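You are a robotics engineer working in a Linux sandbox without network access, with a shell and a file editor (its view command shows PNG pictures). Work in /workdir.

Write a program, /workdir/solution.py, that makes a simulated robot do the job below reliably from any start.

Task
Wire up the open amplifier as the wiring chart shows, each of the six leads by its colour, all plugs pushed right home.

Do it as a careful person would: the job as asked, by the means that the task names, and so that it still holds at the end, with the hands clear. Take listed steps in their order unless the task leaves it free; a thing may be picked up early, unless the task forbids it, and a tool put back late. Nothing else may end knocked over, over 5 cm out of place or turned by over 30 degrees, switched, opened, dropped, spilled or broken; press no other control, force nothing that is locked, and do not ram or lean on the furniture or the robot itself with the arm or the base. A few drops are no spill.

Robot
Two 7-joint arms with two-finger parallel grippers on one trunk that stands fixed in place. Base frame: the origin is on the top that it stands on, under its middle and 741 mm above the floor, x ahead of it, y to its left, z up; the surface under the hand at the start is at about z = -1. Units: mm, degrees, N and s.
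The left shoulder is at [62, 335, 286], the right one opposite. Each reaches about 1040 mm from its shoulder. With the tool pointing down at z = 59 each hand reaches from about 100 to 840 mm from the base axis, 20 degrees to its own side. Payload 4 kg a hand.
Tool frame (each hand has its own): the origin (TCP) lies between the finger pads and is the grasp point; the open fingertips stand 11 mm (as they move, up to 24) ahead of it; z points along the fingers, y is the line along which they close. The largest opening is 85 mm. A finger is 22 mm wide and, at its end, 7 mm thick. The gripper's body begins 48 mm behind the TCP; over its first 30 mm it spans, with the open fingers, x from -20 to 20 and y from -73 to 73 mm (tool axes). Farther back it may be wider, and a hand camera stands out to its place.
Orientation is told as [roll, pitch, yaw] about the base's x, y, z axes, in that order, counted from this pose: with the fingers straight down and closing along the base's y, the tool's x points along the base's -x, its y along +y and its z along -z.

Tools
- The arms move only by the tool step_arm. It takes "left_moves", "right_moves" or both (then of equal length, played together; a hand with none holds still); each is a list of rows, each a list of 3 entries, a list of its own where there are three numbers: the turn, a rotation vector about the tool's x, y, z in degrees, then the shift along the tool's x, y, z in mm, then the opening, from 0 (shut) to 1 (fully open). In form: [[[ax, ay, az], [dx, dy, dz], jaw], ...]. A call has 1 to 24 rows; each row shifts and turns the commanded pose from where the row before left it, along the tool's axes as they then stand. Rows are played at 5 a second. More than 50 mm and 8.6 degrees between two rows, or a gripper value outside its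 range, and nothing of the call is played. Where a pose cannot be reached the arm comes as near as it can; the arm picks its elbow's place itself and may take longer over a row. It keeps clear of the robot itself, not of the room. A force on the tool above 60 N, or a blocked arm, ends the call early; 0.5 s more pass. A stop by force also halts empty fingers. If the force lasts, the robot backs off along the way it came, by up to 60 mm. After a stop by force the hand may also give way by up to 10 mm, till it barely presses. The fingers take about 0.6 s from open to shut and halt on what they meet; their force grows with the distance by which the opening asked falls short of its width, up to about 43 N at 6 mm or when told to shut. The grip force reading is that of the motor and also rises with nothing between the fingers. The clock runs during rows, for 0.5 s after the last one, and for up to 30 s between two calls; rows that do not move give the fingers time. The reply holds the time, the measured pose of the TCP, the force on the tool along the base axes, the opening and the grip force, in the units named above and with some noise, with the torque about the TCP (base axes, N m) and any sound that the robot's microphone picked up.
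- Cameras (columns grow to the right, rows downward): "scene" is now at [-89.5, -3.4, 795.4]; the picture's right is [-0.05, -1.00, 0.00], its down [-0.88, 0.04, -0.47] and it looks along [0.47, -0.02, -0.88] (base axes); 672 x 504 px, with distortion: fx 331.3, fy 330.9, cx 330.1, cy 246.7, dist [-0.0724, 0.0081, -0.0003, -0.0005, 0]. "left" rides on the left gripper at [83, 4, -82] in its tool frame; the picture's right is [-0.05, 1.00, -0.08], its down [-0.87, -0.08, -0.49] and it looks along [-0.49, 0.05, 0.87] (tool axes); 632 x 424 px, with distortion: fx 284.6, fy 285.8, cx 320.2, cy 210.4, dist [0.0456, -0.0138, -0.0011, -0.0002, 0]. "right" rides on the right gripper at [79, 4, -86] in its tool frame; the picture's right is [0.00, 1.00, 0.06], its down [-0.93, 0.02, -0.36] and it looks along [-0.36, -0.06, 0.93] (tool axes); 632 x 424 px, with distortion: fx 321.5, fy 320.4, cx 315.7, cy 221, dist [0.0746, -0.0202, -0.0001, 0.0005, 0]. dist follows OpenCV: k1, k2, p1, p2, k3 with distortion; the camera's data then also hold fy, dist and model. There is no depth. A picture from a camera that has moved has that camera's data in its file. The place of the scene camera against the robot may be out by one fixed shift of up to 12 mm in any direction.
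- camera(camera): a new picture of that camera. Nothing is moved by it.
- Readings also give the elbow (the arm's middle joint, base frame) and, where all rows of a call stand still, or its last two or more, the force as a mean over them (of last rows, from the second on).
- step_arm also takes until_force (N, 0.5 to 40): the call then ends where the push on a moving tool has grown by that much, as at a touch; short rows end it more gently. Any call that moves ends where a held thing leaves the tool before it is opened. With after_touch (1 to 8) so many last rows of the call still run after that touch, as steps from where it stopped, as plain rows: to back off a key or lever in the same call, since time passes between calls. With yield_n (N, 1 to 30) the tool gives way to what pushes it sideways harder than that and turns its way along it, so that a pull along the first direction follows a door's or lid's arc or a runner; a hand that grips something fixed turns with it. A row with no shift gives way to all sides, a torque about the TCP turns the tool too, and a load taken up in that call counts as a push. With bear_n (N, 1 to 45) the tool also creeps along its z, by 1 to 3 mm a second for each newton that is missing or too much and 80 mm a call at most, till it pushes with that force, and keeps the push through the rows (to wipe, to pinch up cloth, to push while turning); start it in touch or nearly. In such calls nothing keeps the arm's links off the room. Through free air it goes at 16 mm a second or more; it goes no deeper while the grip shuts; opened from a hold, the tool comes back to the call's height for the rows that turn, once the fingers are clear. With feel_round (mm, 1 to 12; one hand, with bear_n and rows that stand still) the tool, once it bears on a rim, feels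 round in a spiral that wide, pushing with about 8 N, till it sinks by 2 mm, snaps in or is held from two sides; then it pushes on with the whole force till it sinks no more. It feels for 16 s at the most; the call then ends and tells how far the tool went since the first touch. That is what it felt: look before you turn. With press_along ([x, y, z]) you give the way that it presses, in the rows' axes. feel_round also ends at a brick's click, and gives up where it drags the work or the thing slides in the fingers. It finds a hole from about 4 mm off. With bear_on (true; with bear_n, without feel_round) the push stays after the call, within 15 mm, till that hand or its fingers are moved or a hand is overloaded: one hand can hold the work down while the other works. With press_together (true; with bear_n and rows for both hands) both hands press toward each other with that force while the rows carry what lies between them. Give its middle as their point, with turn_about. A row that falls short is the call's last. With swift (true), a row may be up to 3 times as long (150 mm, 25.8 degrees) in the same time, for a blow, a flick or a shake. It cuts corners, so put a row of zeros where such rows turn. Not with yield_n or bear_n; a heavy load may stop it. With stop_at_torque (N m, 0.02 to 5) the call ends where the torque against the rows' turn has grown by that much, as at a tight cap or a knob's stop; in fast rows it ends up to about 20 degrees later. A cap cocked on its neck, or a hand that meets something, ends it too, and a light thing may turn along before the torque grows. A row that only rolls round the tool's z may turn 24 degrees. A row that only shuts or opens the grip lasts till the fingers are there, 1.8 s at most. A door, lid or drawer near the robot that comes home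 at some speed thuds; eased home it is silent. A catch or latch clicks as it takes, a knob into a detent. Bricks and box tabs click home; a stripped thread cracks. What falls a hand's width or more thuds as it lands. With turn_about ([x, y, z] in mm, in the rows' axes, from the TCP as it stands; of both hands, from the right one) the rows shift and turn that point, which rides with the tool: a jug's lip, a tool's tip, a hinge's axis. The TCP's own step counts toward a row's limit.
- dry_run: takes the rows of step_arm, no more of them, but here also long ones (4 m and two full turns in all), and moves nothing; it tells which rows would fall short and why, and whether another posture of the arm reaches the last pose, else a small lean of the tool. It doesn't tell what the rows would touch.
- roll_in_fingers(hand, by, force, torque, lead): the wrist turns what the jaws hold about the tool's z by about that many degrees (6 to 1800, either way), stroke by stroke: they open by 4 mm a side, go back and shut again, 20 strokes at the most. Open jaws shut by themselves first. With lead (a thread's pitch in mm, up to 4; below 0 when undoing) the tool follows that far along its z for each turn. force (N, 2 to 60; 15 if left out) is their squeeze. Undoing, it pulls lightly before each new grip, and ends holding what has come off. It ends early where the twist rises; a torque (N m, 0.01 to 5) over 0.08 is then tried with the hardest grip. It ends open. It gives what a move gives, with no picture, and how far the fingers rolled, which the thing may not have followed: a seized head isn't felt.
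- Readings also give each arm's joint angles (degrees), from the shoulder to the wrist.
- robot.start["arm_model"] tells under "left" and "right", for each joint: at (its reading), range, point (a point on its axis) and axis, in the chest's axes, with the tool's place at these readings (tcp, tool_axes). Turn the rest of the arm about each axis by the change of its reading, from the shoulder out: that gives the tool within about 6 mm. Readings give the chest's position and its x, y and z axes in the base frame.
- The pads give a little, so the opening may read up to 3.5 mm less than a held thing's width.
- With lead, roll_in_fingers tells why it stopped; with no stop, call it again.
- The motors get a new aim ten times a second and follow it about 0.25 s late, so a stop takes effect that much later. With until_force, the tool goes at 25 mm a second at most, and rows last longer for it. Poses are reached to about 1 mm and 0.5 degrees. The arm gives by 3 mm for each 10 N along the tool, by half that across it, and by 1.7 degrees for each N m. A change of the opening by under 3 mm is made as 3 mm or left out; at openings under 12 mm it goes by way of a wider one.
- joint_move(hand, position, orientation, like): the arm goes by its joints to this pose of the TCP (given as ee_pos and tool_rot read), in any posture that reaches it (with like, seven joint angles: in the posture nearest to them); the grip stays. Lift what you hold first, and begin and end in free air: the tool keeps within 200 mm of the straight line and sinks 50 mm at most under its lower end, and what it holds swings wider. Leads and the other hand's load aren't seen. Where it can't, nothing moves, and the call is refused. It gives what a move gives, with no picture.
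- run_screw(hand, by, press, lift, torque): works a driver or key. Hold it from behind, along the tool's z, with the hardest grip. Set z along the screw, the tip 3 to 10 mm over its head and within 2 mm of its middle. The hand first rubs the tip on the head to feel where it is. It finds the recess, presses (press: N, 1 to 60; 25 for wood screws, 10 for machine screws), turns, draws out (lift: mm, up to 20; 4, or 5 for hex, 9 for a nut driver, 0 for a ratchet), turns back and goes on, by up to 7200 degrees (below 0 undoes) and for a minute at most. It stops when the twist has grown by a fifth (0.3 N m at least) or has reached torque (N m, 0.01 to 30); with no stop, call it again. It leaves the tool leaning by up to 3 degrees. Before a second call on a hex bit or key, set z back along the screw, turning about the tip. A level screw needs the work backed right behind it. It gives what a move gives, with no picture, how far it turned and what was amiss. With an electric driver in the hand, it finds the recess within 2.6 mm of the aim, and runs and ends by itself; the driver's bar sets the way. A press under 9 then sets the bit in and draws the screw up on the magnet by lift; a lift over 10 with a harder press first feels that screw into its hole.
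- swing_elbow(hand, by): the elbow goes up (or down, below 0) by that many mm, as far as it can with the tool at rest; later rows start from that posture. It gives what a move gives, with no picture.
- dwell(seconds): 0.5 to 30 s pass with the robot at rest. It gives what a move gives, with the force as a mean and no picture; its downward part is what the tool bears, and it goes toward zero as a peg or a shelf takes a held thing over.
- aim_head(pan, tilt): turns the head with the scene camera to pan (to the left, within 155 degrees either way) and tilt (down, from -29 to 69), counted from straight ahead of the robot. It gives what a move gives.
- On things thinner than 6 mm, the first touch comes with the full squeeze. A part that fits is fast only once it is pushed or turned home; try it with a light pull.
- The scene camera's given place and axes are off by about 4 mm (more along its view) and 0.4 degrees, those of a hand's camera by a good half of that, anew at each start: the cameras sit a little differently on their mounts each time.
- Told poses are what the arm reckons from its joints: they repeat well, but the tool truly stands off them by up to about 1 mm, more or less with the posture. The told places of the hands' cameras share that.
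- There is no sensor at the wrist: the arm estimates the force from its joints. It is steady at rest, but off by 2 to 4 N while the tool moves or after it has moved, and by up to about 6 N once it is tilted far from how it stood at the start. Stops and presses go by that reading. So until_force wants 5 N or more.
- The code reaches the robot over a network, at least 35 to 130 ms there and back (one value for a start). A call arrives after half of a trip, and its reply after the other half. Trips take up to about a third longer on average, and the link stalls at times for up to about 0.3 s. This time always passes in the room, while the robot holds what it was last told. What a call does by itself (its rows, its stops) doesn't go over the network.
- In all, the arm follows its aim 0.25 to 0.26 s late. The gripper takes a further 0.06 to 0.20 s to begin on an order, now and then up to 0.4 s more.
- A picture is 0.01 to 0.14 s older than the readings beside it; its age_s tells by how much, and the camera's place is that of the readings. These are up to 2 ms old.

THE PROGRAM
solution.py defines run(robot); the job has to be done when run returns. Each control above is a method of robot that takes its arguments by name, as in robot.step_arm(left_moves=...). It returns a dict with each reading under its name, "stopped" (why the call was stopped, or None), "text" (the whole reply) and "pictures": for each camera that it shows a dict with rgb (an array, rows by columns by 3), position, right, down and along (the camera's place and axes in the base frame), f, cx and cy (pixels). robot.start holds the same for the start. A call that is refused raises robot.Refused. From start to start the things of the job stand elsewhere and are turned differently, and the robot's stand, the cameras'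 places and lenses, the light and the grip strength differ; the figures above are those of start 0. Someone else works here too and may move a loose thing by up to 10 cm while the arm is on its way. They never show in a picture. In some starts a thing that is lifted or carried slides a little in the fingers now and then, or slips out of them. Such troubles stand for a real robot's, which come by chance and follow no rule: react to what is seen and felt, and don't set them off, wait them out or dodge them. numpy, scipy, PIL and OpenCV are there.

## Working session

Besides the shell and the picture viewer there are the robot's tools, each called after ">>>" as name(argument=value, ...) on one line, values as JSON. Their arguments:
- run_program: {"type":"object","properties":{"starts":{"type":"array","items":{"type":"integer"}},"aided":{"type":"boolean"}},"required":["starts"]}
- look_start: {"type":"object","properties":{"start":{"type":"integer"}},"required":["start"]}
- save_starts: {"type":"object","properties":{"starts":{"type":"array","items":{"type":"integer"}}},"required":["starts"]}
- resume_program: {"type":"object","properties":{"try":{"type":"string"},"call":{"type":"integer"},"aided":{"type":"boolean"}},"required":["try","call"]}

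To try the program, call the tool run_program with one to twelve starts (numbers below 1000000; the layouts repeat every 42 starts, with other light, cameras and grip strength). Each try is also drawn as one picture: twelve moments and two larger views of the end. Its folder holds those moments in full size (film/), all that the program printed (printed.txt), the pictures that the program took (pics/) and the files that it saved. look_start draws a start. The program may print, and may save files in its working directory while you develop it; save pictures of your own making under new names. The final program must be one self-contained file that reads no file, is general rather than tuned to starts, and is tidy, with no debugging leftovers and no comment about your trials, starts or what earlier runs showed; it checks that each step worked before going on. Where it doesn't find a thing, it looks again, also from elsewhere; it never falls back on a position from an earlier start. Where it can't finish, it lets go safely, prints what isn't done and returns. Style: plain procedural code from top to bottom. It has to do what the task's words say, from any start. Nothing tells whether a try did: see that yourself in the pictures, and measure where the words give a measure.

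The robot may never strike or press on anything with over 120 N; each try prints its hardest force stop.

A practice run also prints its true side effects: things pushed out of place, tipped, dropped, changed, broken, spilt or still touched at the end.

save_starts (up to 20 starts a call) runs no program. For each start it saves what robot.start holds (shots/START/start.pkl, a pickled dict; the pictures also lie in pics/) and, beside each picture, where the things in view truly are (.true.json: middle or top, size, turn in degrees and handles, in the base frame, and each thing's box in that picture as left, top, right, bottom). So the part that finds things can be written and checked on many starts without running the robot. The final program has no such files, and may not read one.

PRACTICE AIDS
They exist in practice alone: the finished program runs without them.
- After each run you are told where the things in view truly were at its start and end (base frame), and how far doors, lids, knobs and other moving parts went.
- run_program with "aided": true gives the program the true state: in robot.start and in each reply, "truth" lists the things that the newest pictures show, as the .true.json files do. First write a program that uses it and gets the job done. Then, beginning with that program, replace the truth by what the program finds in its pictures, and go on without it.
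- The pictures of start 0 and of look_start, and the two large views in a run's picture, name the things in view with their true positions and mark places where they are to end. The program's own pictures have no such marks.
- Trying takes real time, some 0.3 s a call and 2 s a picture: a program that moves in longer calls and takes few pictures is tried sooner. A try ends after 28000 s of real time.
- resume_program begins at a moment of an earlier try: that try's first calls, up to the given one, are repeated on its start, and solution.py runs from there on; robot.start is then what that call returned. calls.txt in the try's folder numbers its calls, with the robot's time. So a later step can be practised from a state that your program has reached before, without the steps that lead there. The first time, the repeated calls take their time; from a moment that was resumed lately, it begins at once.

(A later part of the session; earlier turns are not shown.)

```bash
cd /workdir; ls; ls runs | tail -15; wc -l src/*.py; cat src/00_head.py src/10_arm.py src/20_move.py
```

```text
__pycache__
dev
pics
runs
shots
solution.py
src
src_v1
src_v2
src_v3
src_v4
src_v5
start0
026_start92
026_start95
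027_start61
028_start100
028_start102
028_start103
028_start126
028_start129
028_start132
028_start133
028_start134
028_start136
028_start96
028_start97
028_start99
  120 src/00_head.py
  245 src/10_arm.py
  221 src/20_move.py
  431 src/30_see.py
  336 src/40_plan.py
  511 src/50_job.py
 1864 total
"""Wire up the open amplifier as its wiring chart shows.

The hand cameras survey the amplifier, read the chart and find the leads.  A plug that lies on the bench is taken with
the hand leaning toward its cord, so that a quarter turn stands it upright over its socket; where that grip is out of
reach, the plug is first laid down in a better place.  A plug counts as home once its snap is heard and it bears firmly.
Lengths are in mm, joint angles and leans in degrees, other angles in radians.
"""
from types import SimpleNamespace

import cv2
import numpy as np
from scipy import ndimage
from scipy.optimize import least_squares, linear_sum_assignment
from scipy.spatial.transform import Rotation

HANDS = ("right", "left")
UP = np.array([0.0, 0.0, 1.0])
TOOL_DOWN = np.diag([-1.0, 1.0, -1.0])
FULL_GAP = 85.0
FINGERTIP = 23.5
PAD_HALF_WIDTH = 11.0
GRIP_DEPTH = 5.6

# The amplifier at its nominal size, from its middle: (toward its back, toward its left); heights are above the bench.
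SOCKET_NAMES = ("PLAYER OUT", "TONE IN", "TONE OUT", "POWER IN", "POWER DC", "POWER A", "POWER B",
                "MAINS AC", "SUPPLY AC", "SUPPLY DC", "SPEAKERS A", "SPEAKERS B")
SOCKETS = np.array([(-60, 120), (-60, 56), (-60, 10), (-72, -46), (-28, -46), (-60, -88), (-60, -130),
                    (28, 85), (28, 25), (28, -25), (28, -83), (28, -127)], float)
JACK_SOCKETS = (0, 1, 2, 3)
SOCKET_HEIGHT = 44.0
CASE_HALF = np.array([105.0, 160.0])
BOARDS = (((-95, -5, 90, 150), (50, 70, 135)), ((-95, -5, -15, 80), (35, 110, 60)),
          ((-95, -5, -150, -25), (140, 35, 35)), ((5, 95, 60, 150), (80, 80, 85)),
          ((5, 95, -50, 50), (130, 95, 35)), ((5, 95, -150, -60), (40, 42, 50)))
CASE_PARTS = (((-105, 105, -160, 160), 36), ((-117, -105, -140, -50), 27), ((37, 93, 84, 142), 65),
              ((63, 79, 31, 47), 51), ((63, 79, -47, -31), 51))
# The chart draws the amplifier to scale; this is its sheet in the same measure.
CHART_SHEET = (-110, 135, -175, 175)

# A plug at its nominal size.  Its place is the middle of the face that the pin stands on, its axis points along the pin.
PLUG_RADIUS = 6.4
PLUG_BODY = 25.0
PLUG_SLEEVE = 7.5
CORD_RADIUS = 1.5
CORD_LENGTH = 212.0
HANG_LENGTH = 240.0
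# The loop of a lead that is plugged in may stand or flop this far from the line between its plugs.
LOOP_RADIUS = 84.0

# All that the program knows of the robot and the bench.
W = SimpleNamespace()


# ---------------------------------------------------------------- geometry

def unit(v):
    v = np.asarray(v, float)
    return v / np.maximum(np.linalg.norm(v, axis=-1, keepdims=True), 1e-9)


def norm(v):
    return np.linalg.norm(v, axis=-1)


def turn(axis, angle):
    """Rotation matrices about one axis by an array of angles."""
    k = np.cross(np.eye(3), axis)
    angle = np.asarray(angle, float)[..., None, None]
    return np.eye(3) + np.sin(angle) * k + (1 - np.cos(angle)) * (k @ k)


def rotvec(R):
    return Rotation.from_matrix(R).as_rotvec()


def heading(angle):
    return np.stack([np.cos(angle), np.sin(angle), np.zeros(np.shape(angle))], -1)


def at_height(xy, z):
    xy = np.asarray(xy, float)[..., :2]
    return np.concatenate([xy, np.broadcast_to(z, xy.shape[:-1])[..., None]], -1)


def grid(*axes):
    return np.stack(np.meshgrid(*axes, indexing="ij"), -1).astype(float)


def in_box(xy, box, margin=0.0):
    return ((xy[..., 0] > box[0] - margin) & (xy[..., 0] < box[1] + margin)
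            & (xy[..., 1] > box[2] - margin) & (xy[..., 1] < box[3] + margin))


def segment_distance(points, a, b):
    a, b = np.asarray(a, float), np.asarray(b, float)
    t = np.clip((points - a) @ (b - a) / max((b - a) @ (b - a), 1e-9), 0, 1)
    return norm(points - a - t[..., None] * (b - a))


def disc(radius):
    size = 2 * int(round(radius)) + 1
    return cv2.getStructuringElement(cv2.MORPH_ELLIPSE, (size, size))


def from_amp(xy, height):
    """Base-frame points of nominal places on the amplifier."""
    return W.scale * at_height(xy, height) @ turn(UP, W.amp_yaw).T + at_height(W.amp_middle, W.bench)


def to_amp(points):
    return (np.asarray(points)[..., :2] - W.amp_middle) @ turn(UP, W.amp_yaw)[:2, :2] / W.scale


def socket_top(socket):
    return from_amp(SOCKETS[socket], SOCKET_HEIGHT)


def off_case(points):
    """How far points lie outside the amplifier's outline."""
    return W.scale * norm(np.maximum(np.abs(to_amp(points)) - CASE_HALF, 0))


# ---------------------------------------------------------------- the arms' kinematics

def arm_model(start, hand):
    told = start["arm_model"][hand]
    arm = SimpleNamespace(at=np.array(told["at"]), axes=unit(told["axis"]), tool=np.array(told["tool_axes"]).T,
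                          points=np.vstack([told["point"], told["tcp"]]) + start["chest position"])
    arm.low, arm.high = np.array(told["range"]).T + [[7, 7, 7, 16, 7, 6, 7], [-7, -7, -7, -4, -7, -6, -7]]
    arm.signs = np.array([np.sign(arm.axes[i] @ (arm.points[i + 1] - arm.points[i])) for i in (0, 2, 4, 6)])
    upright, _, arm.upright_tool = forward(arm, np.zeros(7))
    arm.shoulder = np.array([upright[0, 0], upright[0, 1], upright[1, 2]])
    arm.lengths = np.diff(upright[1::2, 2])
    return arm


def forward(arm, q):
    """Points on the seven joints and the TCP, the joints' axes and the tool's axes, for an array of postures."""
    q = np.asarray(q, float)
    R = np.broadcast_to(np.eye(3), q.shape[:-1] + (3, 3))
    points, axes = [np.broadcast_to(arm.points[0], q.shape[:-1] + (3,))], []
    for i in range(7):
        axes.append(R @ arm.axes[i])
        R = R @ turn(arm.axes[i], np.radians(q[..., i] - arm.at[i]))
        points.append(points[-1] + R @ (arm.points[i + 1] - arm.points[i]))
    return np.stack(points, -2), np.stack(axes, -2), R @ arm.tool


def inverse(arm, p, R, swing):
    """Postures for an array of poses, with the elbow swung by that angle from its highest place."""
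    upper, fore, hand = arm.lengths
    wrist = p - hand * R[..., 2] - arm.shoulder
    reach = np.clip(norm(wrist), 120, upper + fore - 0.1)[..., None]
    out = unit(wrist)
    high = unit(UP - out * out[..., 2:])
    side = high * np.cos(swing) + np.cross(out, high) * np.sin(swing)
    along = (upper ** 2 + reach ** 2 - fore ** 2) / (2 * reach)
    elbow = along * out + np.sqrt(upper ** 2 - along ** 2) * side
    frame, q = np.eye(3), []
    for link in (elbow / upper, (reach * out - elbow) / fore, R[..., 2]):
        local = np.einsum("...ji,...j->...i", frame, link)
        q += [np.arctan2(local[..., 1], local[..., 0]), np.arccos(np.clip(local[..., 2], -1, 1))]
        frame = frame @ turn(UP, q[-2]) @ turn([0.0, 1.0, 0.0], q[-1])
    rest = np.swapaxes(frame, -1, -2) @ R @ arm.upright_tool.T
    q = np.degrees(np.stack(q + [np.arctan2(rest[..., 1, 0], rest[..., 0, 0])], -1))
    q[..., ::2] *= arm.signs
    return q


def other(hand):
    return HANDS[1 - HANDS.index(hand)]


def joints(hand):
    return np.array(W.reading[hand + "_joint angles"])


def measured_pose(hand):
    R = Rotation.from_euler("xyz", W.reading[hand + "_tool_rot"], degrees=True).as_matrix() @ TOOL_DOWN
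    return np.array(W.reading[hand + "_ee_pos"]), R


def rest_posture(hand):
    """Folded up beside the work."""
    return np.array([-12, -8, 0, 76, 0, 106, 120] if hand == "right" else [-35, -8, 0, 76, 0, 106, -120], float)


# ---------------------------------------------------------------- clearances

CELL = 2.0
MAP_CORNER = np.array([-300.0, -800.0])
MAP_XY = grid(np.arange(560), np.arange(950)) * CELL + MAP_CORNER
MAST = (((0, 0, 0), (0, 0, 50), 50), ((-80, 0, 100), (45, 0, 100), 36), ((0, 0, 100), (-140, 0, 800), 30),
        ((-130, 0, 800), (-110, 0, 820), 80))
ROBOT_PARTS = (((-135, 79, -27, 27), 115), ((-150, 15, -27, 27), 800), ((-10, 118, 262, 398), 25),
               ((-10, 118, -398, -262), 25))


def cells(points):
    index = np.rint((np.asarray(points)[..., :2] - MAP_CORNER) / CELL).astype(int)
    return np.clip(index[..., 0], 0, MAP_XY.shape[0] - 1), np.clip(index[..., 1], 0, MAP_XY.shape[1] - 1)


def update_heights():
    """Maps of how high things stand above the bench: as they are, and widened for the hand and for the arm."""
    height = np.where(W.clutter, 40, 0).astype(np.float32)
    for foot, top in (((0, 0), 115), (W.arm["left"].shoulder[:2], 340), (W.arm["right"].shoulder[:2], 340)):
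        height[norm(MAP_XY - foot) < 55] = top
    for box, top in ROBOT_PARTS:
        height = np.maximum(height, top * in_box(MAP_XY, box), dtype=np.float32)
    local = to_amp(MAP_XY)
    near = in_box(local, CASE_PARTS[0][0], 60)
    local, tops, loops = local[near], height[near], np.zeros(near.sum())
    for box, top in CASE_PARTS:
        tops[in_box(local, box)] = top * W.scale
    for socket, place in enumerate(SOCKETS):
        tops[np.abs(local - place).max(-1) < 9.5] = SOCKET_HEIGHT * W.scale
        if socket in W.seated:
            tops[norm(local - place) < 7] = (SOCKET_HEIGHT + PLUG_BODY) * W.scale
            tops[norm(local - place) < 4] = (SOCKET_HEIGHT + PLUG_BODY + PLUG_SLEEVE + 2) * W.scale
    for colour in set(W.seated.values()):
        ends = [SOCKETS[socket] for socket in W.seated if W.seated[socket] == colour]
        away = segment_distance(local, ends[0], ends[-1]) / LOOP_RADIUS
        dome = SOCKET_HEIGHT + PLUG_BODY + PLUG_SLEEVE + LOOP_RADIUS * np.sqrt(np.maximum(1 - away ** 2, 0))
        loops = np.maximum(loops, W.scale * dome * (away < 0.2 + 0.3 * len(ends)))
    height[near] = tops
    behind, beside = np.moveaxis((MAP_XY - W.chart.foot) @ turn(UP, W.chart.yaw)[:2, :2], -1, 0)
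    half_width = CHART_SHEET[3] * W.chart.scale + 4
    stands = (behind > -4) & ((np.abs(beside) < half_width) | (beside < -half_width - 200))
    height[stands] = np.minimum(10 + (behind[stands] + 4) / np.tan(W.chart.lean), 275)
    height[behind > 190] = 2000
    W.heights = [cv2.dilate(height, disc(reach / CELL)) for reach in (2, 8, 46)]
    W.loops = np.zeros_like(height)
    W.loops[near] = loops


def box_points(x, y, z, spacing):
    """Points on the faces of a box that is given by its three ranges."""
    axes = [np.linspace(a, b, max(2, int(np.ceil(abs(b - a) / spacing)) + 1)) for a, b in (x, y, z)]
    inner = np.zeros([len(a) for a in axes], bool)
    inner[1:-1, 1:-1, 1:-1] = True
    return grid(*axes)[~inner]


def hand_points(hand, gap):
    """Points on the two fingertips and on the rest of the hand, in the tool's frame."""
    half = gap / 2
    tip = np.vstack([box_points((-11, 11), (half, half + 7), (18, FINGERTIP), 6),
                     box_points((-11, 11), (half, half + 12), (-11, 14), 8)])
    links = np.vstack([box_points((-16, 16), (half + 3, half + 24), (-34, -16), 16),
                       box_points((-19, 19), (7, 54 + half / 2), (-78, -50), 16)])
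    x, y, z = W.camera_mount[hand]
    ring = grid(np.radians(np.arange(0, 360, 24)), (-98, -116, -134, -152, -175, -200)).reshape(-1, 2)
    body = [links, links * [1, -1, 1], 39 * heading(ring[:, 0]) + ring[:, 1:] * UP,
            box_points((-56, -40), (-16, 16), (-120, -77), 16), box_points((56, 72), (-46, 46), (-165, -128), 16),
            box_points((x - 10, x + 14), (y - 20, y + 20), (z - 22, z + 5), 14)]
    return np.vstack([tip, tip * [1, -1, 1]]), np.vstack(body)


def hand_clearance(hand, p, R, gap):
    """For an array of poses: the free height under the fingertips (the bare bench aside), under the rest of the hand,
    and over the loops of the leads that are plugged in."""
    tips, body = (p[:, None] + points @ np.swapaxes(R, 1, 2) - W.bench * UP for points in hand_points(hand, gap))
    under = W.heights[0][cells(tips)]
    whole = np.concatenate([tips[:, ::8], body], 1)
    return ((tips[..., 2] - np.where(under > 0, under, -100)).min(1), (body[..., 2] - W.heights[1][cells(body)]).min(1),
            (whole[..., 2] - W.loops[cells(whole)]).min(1))


def depth_in_loops(hand, p, R):
    """For an array of poses: how deep the hand is, on the mean, among the loops that it could catch on."""
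    body = p[:, None] + hand_points(hand, 2 * PLUG_RADIUS)[1] @ np.swapaxes(R, 1, 2) - W.bench * UP
    return np.maximum(W.loops[cells(body)] - body[..., 2], 0).mean(1)


def arm_balls(points):
    """Middles and radii of balls along the arm, from the upper arm to the fingers."""
    links = ((1, 3, 0.5, 50), (1, 3, 0.75, 50), (1, 3, 1.0, 55), (3, 5, 0.25, 48), (3, 5, 0.5, 45), (3, 5, 0.75, 45),
             (5, 7, 0.0, 52), (5, 7, 0.2, 44), (5, 7, 0.38, 42), (5, 7, 0.55, 58), (5, 7, 0.78, 56), (5, 7, 1.0, 24))
    balls = np.stack([points[..., a, :] * (1 - t) + points[..., b, :] * t for a, b, t, _ in links], -2)
    return balls, np.array([link[3] for link in links])


def robot_gaps(hand, points, other_posture):
    """How far each ball of the arm is from the mast, from the other arm and from the arm's own base."""
    balls, radii = arm_balls(points)
    far = forward(W.arm[other(hand)], other_posture)[0]
    rods = MAST + ((far[0] * [1, 1, 0], far[1], 70), (far[1], far[3], 70), (far[3], far[5], 50), (far[5], far[7], 75))
    gaps = np.min([segment_distance(balls, a, b) - radius for a, b, radius in rods], 0)
    shoulder = W.arm[hand].shoulder
    gaps[..., 5:] = np.minimum(gaps[..., 5:], segment_distance(balls[..., 5:, :], shoulder * [1, 1, 0], shoulder) - 55)
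    return gaps - radii


def arm_clearance(hand, q, other_posture):
    """The least distance of the arm from the robot and from the room, for an array of postures."""
    points = forward(W.arm[hand], q)[0]
    balls, radii = arm_balls(points)
    above = (balls[..., 2] - W.bench - W.heights[2][cells(balls)] - 0.6 * radii)[..., :9]
    beside = balls[..., 1] - min(W.arm["right"].shoulder[1] - 110, W.amp_middle[1] - 650)
    return np.min([gaps.min(-1) for gaps in (robot_gaps(hand, points, other_posture), above, beside)], 0)


def postures(hand, p, R):
    """The best posture for each pose and its cost, which is infinite where there is no clear one."""
    arm = W.arm[hand]
    best, least = np.zeros((len(p), 7)), np.full(len(p), np.inf)
    for swing in (0.0, 0.35, -0.35, 0.7, -0.7):
        todo = np.flatnonzero(least > 2 * abs(swing) + 0.3)
        q = inverse(arm, p[todo], R[todo], swing)
        room = np.minimum(q - arm.low, arm.high - q).min(-1)
        todo, q, room = todo[room > 0], q[room > 0], room[room > 0]
        clear = arm_clearance(hand, q, rest_posture(other(hand)))
        cost = (2 * abs(swing) + 2 * np.maximum(1 - room / 12, 0) + 2 * np.maximum(1 - clear / 40, 0)
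                + 2 * np.maximum(1 - q[:, 5] / 20, 0) + np.where(clear > 8, 0, np.inf))
        better = cost < least[todo]
        best[todo[better]], least[todo[better]] = q[better], cost[better]
    return best, least


def stand_off(p, R):
    """Where the hand comes from, and goes back to, when it works at a pose."""
    return p - 40 * R[..., 2] + 30 * UP


def rate_poses(hand, p, R, gap):
    """Postures and costs of poses at the work: the arm reaches them from their stand-offs, and the hand is clear."""
    q, cost = postures(hand, p, R)
    for ok in np.array_split(np.flatnonzero(np.isfinite(cost)), 1 + len(p) // 2000):
        tips, body, _ = hand_clearance(hand, p[ok], R[ok], gap)
        cost[ok] += np.where((tips > 0) & (body > 3), 2 * np.maximum(1 - body / 18, 0), np.inf)
        ok = ok[np.isfinite(cost[ok])]
        back = stand_off(p[ok], R[ok])
        back_q, back_cost = postures(hand, back, R[ok])
        clear = (np.abs(back_q - q[ok]).max(-1) < 100) & (np.minimum(*hand_clearance(hand, back, R[ok], gap)[:2]) > 0)
        cost[ok] += np.where(clear, 0.3 * back_cost + 1.3 * np.sqrt(depth_in_loops(hand, p[ok], R[ok])), np.inf)
    return q, cost


def grip_pose(point, axis, side, lean, flip=1.0):
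    """Tool poses that pinch a rod at a point with the corners of the pads.

    The hand stands on the given side of the rod and leans back from square by the given angle, away from where the
    axis points.  With flip = 1 its camera is on the side that the axis points to.
    """
    lean = np.radians(np.asarray(lean, float))[..., None]
    z = np.sin(lean) * axis - np.cos(lean) * side
    across = np.cos(lean) * axis + np.sin(lean) * side
    x = np.asarray(flip)[..., None] * across
    slant = np.maximum(np.abs(lean), 1e-3)
    chord_middle = (np.minimum(GRIP_DEPTH / np.tan(slant), 2 * PAD_HALF_WIDTH) - GRIP_DEPTH * np.tan(slant)) / 2
    way = np.where(lean < 0, -1, 1)
    corner = point - way * chord_middle * axis - GRIP_DEPTH * side
    return corner + way * PAD_HALF_WIDTH * across - FINGERTIP * z, np.stack([x, np.cross(z, x), z], -1)


def tip_height(p, R):
    return p[..., 2] + FINGERTIP * R[..., 2, 2] - PAD_HALF_WIDTH * np.abs(R[..., 2, 0]) - W.bench


def pick_pose(point, axis, lean, flip=1.0):
    """Tool poses that pinch a lead from above, as deeply as the bench allows."""
    side = unit(UP - axis * axis[..., 2:])
    p, R = grip_pose(point, axis, side, lean, flip)
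    return p + np.maximum(0.8 - tip_height(p, R), 0)[..., None] * side / side[..., 2:], R


# ---------------------------------------------------------------- moving

# A greater force than this on a hand in the air means that a cord has caught.
SNAG_FORCE = 9.0


def order(control, **arguments):
    """One call to the robot.  Keeps its readings and sounds, and tells whether it ran through."""
    W.reading = control(**arguments)
    W.sounds += " " + str(W.reading.get("heard", ""))
    return not W.reading["stopped"]


def heard(sound):
    """Whether this sound has come since it was last asked for."""
    came, W.sounds = sound in W.sounds, W.sounds.replace(sound, "")
    return came


def rows_along(hand, poses, stride, most_turn=8.3):
    rows = []
    p, R = measured_pose(hand)
    for next_p, next_R in poses:
        spin = rotvec(R.T @ next_R)
        count = max(1, int(np.ceil(max(norm(next_p - p) / stride, np.degrees(norm(spin)) / most_turn))))
        for i in range(count):
            axes = R @ Rotation.from_rotvec(spin * i / count).as_matrix()
            rows.append([np.degrees(spin / count).tolist(), ((next_p - p) @ axes / count).tolist(),
                         W.gap[hand] / FULL_GAP])
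        p, R = next_p, next_R
    return rows


def in_reach(hand, poses):
    try:
        return "fall short" not in W.robot.dry_run(**{hand + "_moves": rows_along(hand, poses, 1000, 180)})["text"]
    except W.robot.Refused:
        return False


def force_on(hand):
    return np.array(W.reading[hand + "_contact_force"])


def miss(hand, pose):
    """How far the hand is from a pose, a degree counting as two millimetres."""
    p, R = measured_pose(hand)
    return norm(pose[0] - p) + 2 * np.degrees(norm(rotvec(R.T @ pose[1])))


def follow(hand, poses, stride=40.0, **stops):
    rows = rows_along(hand, poses, stride)
    return (all(order(W.robot.step_arm, **{hand + "_moves": rows[i:i + 24]}, **stops) for i in range(0, len(rows), 24))
            and ("out of reach" not in W.reading["text"] or miss(hand, poses[-1]) < 8))


def feel_along(hand, poses):
    """Follows a close run of poses, unless a force stops it twice in one place.  Gives the number of poses passed."""
    passed, stops = 0, []
    while not follow(hand, poses[passed:], until_force=SNAG_FORCE + 2 * len(stops)):
        passed = min(1 + int(np.argmin([miss(hand, pose) for pose in poses])), len(poses) - 1)
        if not W.reading["stopped"] or len(stops) > 2 or any(miss(hand, stop) < 20 for stop in stops):
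            return passed
        stops.append(measured_pose(hand))
    return len(poses)


def shift(hand, by, stride=20.0, **stops):
    p, R = measured_pose(hand)
    return follow(hand, [(p + by, R)], stride, **stops)


def come_down(hand, p, R, rises):
    """Comes down over a pose in short steps, each of which takes out the error that the last one left."""
    return all(follow(hand, [(p + rise * UP, R)], 15.0) for rise in rises)


def set_gap(hand, gap):
    W.gap[hand] = gap
    order(W.robot.step_arm, **{hand + "_moves": [[[0, 0, 0], [0, 0, 0], gap / FULL_GAP]]})
    return W.reading[hand + "_finger_gap"]


def free_room(hand, q):
    """For an array of postures: the clearance of the arm, the free height under the hand and that over the loops."""
    points, _, R = forward(W.arm[hand], q)
    tips, body, loops = hand_clearance(hand, points[:, -1], R, max(W.gap[hand], 13))
    return np.stack([arm_clearance(hand, q, joints(other(hand))),
                     np.min([tips, body, tip_height(points[:, -1], R)], 0), loops], 1)


def joint_path(hand, goal):
    """A clear run of postures from the present one to the goal, found by growing a random tree from each; or None."""
    arm, ends = W.arm[hand], np.array([joints(hand), goal])
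    room_at_ends = free_room(hand, ends) - 3

    def clear_part(a, b):
        path = np.linspace(a, b, 2 + int(np.abs(b - a).max() / 4))
        away = np.maximum(np.abs(path[:, None] - ends).max(-1, keepdims=True) - 15, 0)
        clear = (free_room(hand, path) > np.minimum((6, 30, 5), (room_at_ends + 0.5 * away).min(1))).all(1)
        return path[np.argmin(np.r_[clear[1:], False])]

    def grow(tree, target):
        branch = min(tree, key=lambda branch: norm((branch[-1] - target) * (3, 3, 2, 2, 1, 1, 0.5)))
        tree.append(branch + [clear_part(branch[-1], target)])
        return tree[-1][-1]

    trees = [[ends[0]]], [[ends[1]]]
    for attempt in range(500):
        target = ends[0] + W.random.random() * (goal - ends[0]) + W.random.normal(size=7) * min(2 * attempt, 45)
        tip = grow(trees[attempt % 2], np.clip(target, arm.low, arm.high) if attempt else goal)
        if np.allclose(grow(trees[1 - attempt % 2], tip), tip):
            ahead, path = trees[0][-1][1:] + trees[1][-1][-2::-1], [ends[0]]
            while ahead:
                far = max(i for i, q in enumerate(ahead) if not i or np.allclose(clear_part(path[-1], q), q))
                path, ahead = path + [ahead[far]], ahead[far + 1:]
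            return path
    return None


def swing_to(hand, start, q, goal=None):
    """Moves by the joints, in legs that are so short that the tool stays near a straight line."""
    points, _, R = forward(W.arm[hand], np.linspace(start, q, 12))
    track = points[:, -1]
    if segment_distance(track, track[0], track[-1]).max() > 130 or track[:, 2].min() < track[[0, -1], 2].min() - 30:
        return swing_to(hand, start, (start + q) / 2) and swing_to(hand, (start + q) / 2, q, goal)
    poses = list(zip(track, R))[1:-1] + [goal or (track[-1], R[-1])]
    angles = Rotation.from_matrix(poses[-1][1] @ TOOL_DOWN).as_euler("xyz", degrees=True)
    try:
        return order(W.robot.joint_move, hand=hand, position=poses[-1][0].tolist(), orientation=angles.tolist(),
                     like=q.tolist())
    except W.robot.Refused:
        return in_reach(hand, poses) and follow(hand, poses)


def travel(hand, q, goal=None):
    """Brings an empty hand to a posture, or to a pose in about that posture."""
    path = joint_path(hand, q)
    return path is not None and all(swing_to(hand, a, b, goal if b is path[-1] else None)
                                    for a, b in zip(path, path[1:]))


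def go_to(hand, p, R):
    """Brings an empty hand to a pose, with the other arm out of the way."""
    q, cost = postures(hand, p[None], R[None])
    return bool(np.isfinite(cost[0])) and rest(other(hand)) and travel(hand, q[0], (p, R))


def rest(hand):
    return np.abs(joints(hand) - rest_posture(hand)).max() < 12 or travel(hand, rest_posture(hand))


def carry_path(hand, held, stations, goal_q, bulge):
    """Postures and poses that take a held point through stations, each a place and a share of the turn to goal_q.

    The place is kept to, the turn only as far as the joints allow.
    """
    arm, start = W.arm[hand], joints(hand)
    q, path, poses = start, [], []
    for (a, done), (b, due) in zip(stations, stations[1:]):
        count = int(np.ceil(max(norm(b - a) / 30, (due - done) * np.abs(goal_q - start).max() / 6, 1)))
        for t in np.linspace(0, 1, count + 1)[1:]:
            place, share = a + t * (b - a), done + t * (due - done)
            wanted = forward(arm, start + share * (goal_q - start) + np.sin(np.pi * share) * bulge)[2]
            for _ in range(3):
                points, axes, R = forward(arm, q)
                tip = points[-1] + R @ held
                slopes = np.hstack([np.cross(axes, tip - points[:-1]), 60 * axes]).T
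                miss = np.r_[place - tip, 60 * rotvec(wanted @ R.T)]
                for _ in range(2):
                    next_q = q + np.degrees(slopes.T @ np.linalg.solve(slopes @ slopes.T + 40 * np.eye(6), miss))
                    slopes = slopes * ((next_q > arm.low - 2) & (next_q < arm.high + 2))
                q = np.clip(next_q, arm.low - 2, arm.high + 2)
            path.append(q)
            poses.append((place - R @ held, R))
    return np.array(path), poses


def plan_carry(hand, held, stations, goal_q, goal_R):
    """Poses that bring a held point through stations and the tool to goal_R, or None where the arm can't do it."""
    for attempt in range(6):
        path, poses = carry_path(hand, held, stations, goal_q, W.random.normal(size=7) * min(10 * attempt, 22))
        room = free_room(hand, path)[:, :2]
        if norm(rotvec(poses[-1][1].T @ goal_R)) < 0.1 and (room > np.minimum(room[[0, -1]].min(0) - 3, 5)).all():
            poses[-1] = (stations[-1][0] - goal_R @ held, goal_R)
            if in_reach(hand, poses[::-(1 + len(poses) // 23)][::-1]):
                return poses
    return None


def ways_out(hand, p, R):
    """Places clear of the work to which the hand can go straight from a pose, those right behind it first."""
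    ends = []
    for way in unit(grid((0.1, 0.7, 2.0), (0, 0.6, -0.6)).reshape(-1, 2) @ [UP, R[:, 1]] - R[:, 2]):
        line = p + np.arange(20, 241, 20)[:, None] * way
        turned = np.tile(R, (len(line), 1, 1))
        q, cost = postures(hand, line, turned)
        tips, body, loops = hand_clearance(hand, line, turned, W.gap[hand])
        open_way = np.isfinite(cost) & (np.abs(q - joints(hand)).max(1) < 100) & (np.minimum(tips, body) > 0)
        out = np.logical_and.accumulate(open_way) & (loops > 0) & (tip_height(line, turned) > 90)
        ends += [line[out.argmax()]] if out.any() else []
    return ends


def withdraw(hand):
    """Takes an open hand back from the work.  Where a cord catches on it, it goes in again, works the fingers to shed
    the cord and tries another way."""
    p, R = measured_pose(hand)
    clear_of_plug = p - 25 * R[:, 2] + 4 * UP
    feel_along(hand, [(clear_of_plug, R)])
    for end in ways_out(hand, clear_of_plug, R) + [stand_off(p, R) + rise * UP for rise in (120, 80, 40, 0)]:
        if in_reach(hand, [(end, R)]):
            if feel_along(hand, [(end, R)]):
                return
            slack = 0.7 * clear_of_plug + 0.3 * measured_pose(hand)[0]
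            follow(hand, [(slack, R)], 16.0)
            set_gap(hand, 8.0)
            set_gap(hand, max(gap for gap in (opening(), 45, 65, FULL_GAP)
                              if gap == opening() or np.min(hand_clearance(hand, slack[None], R[None], gap)[:2]) > 0))
```

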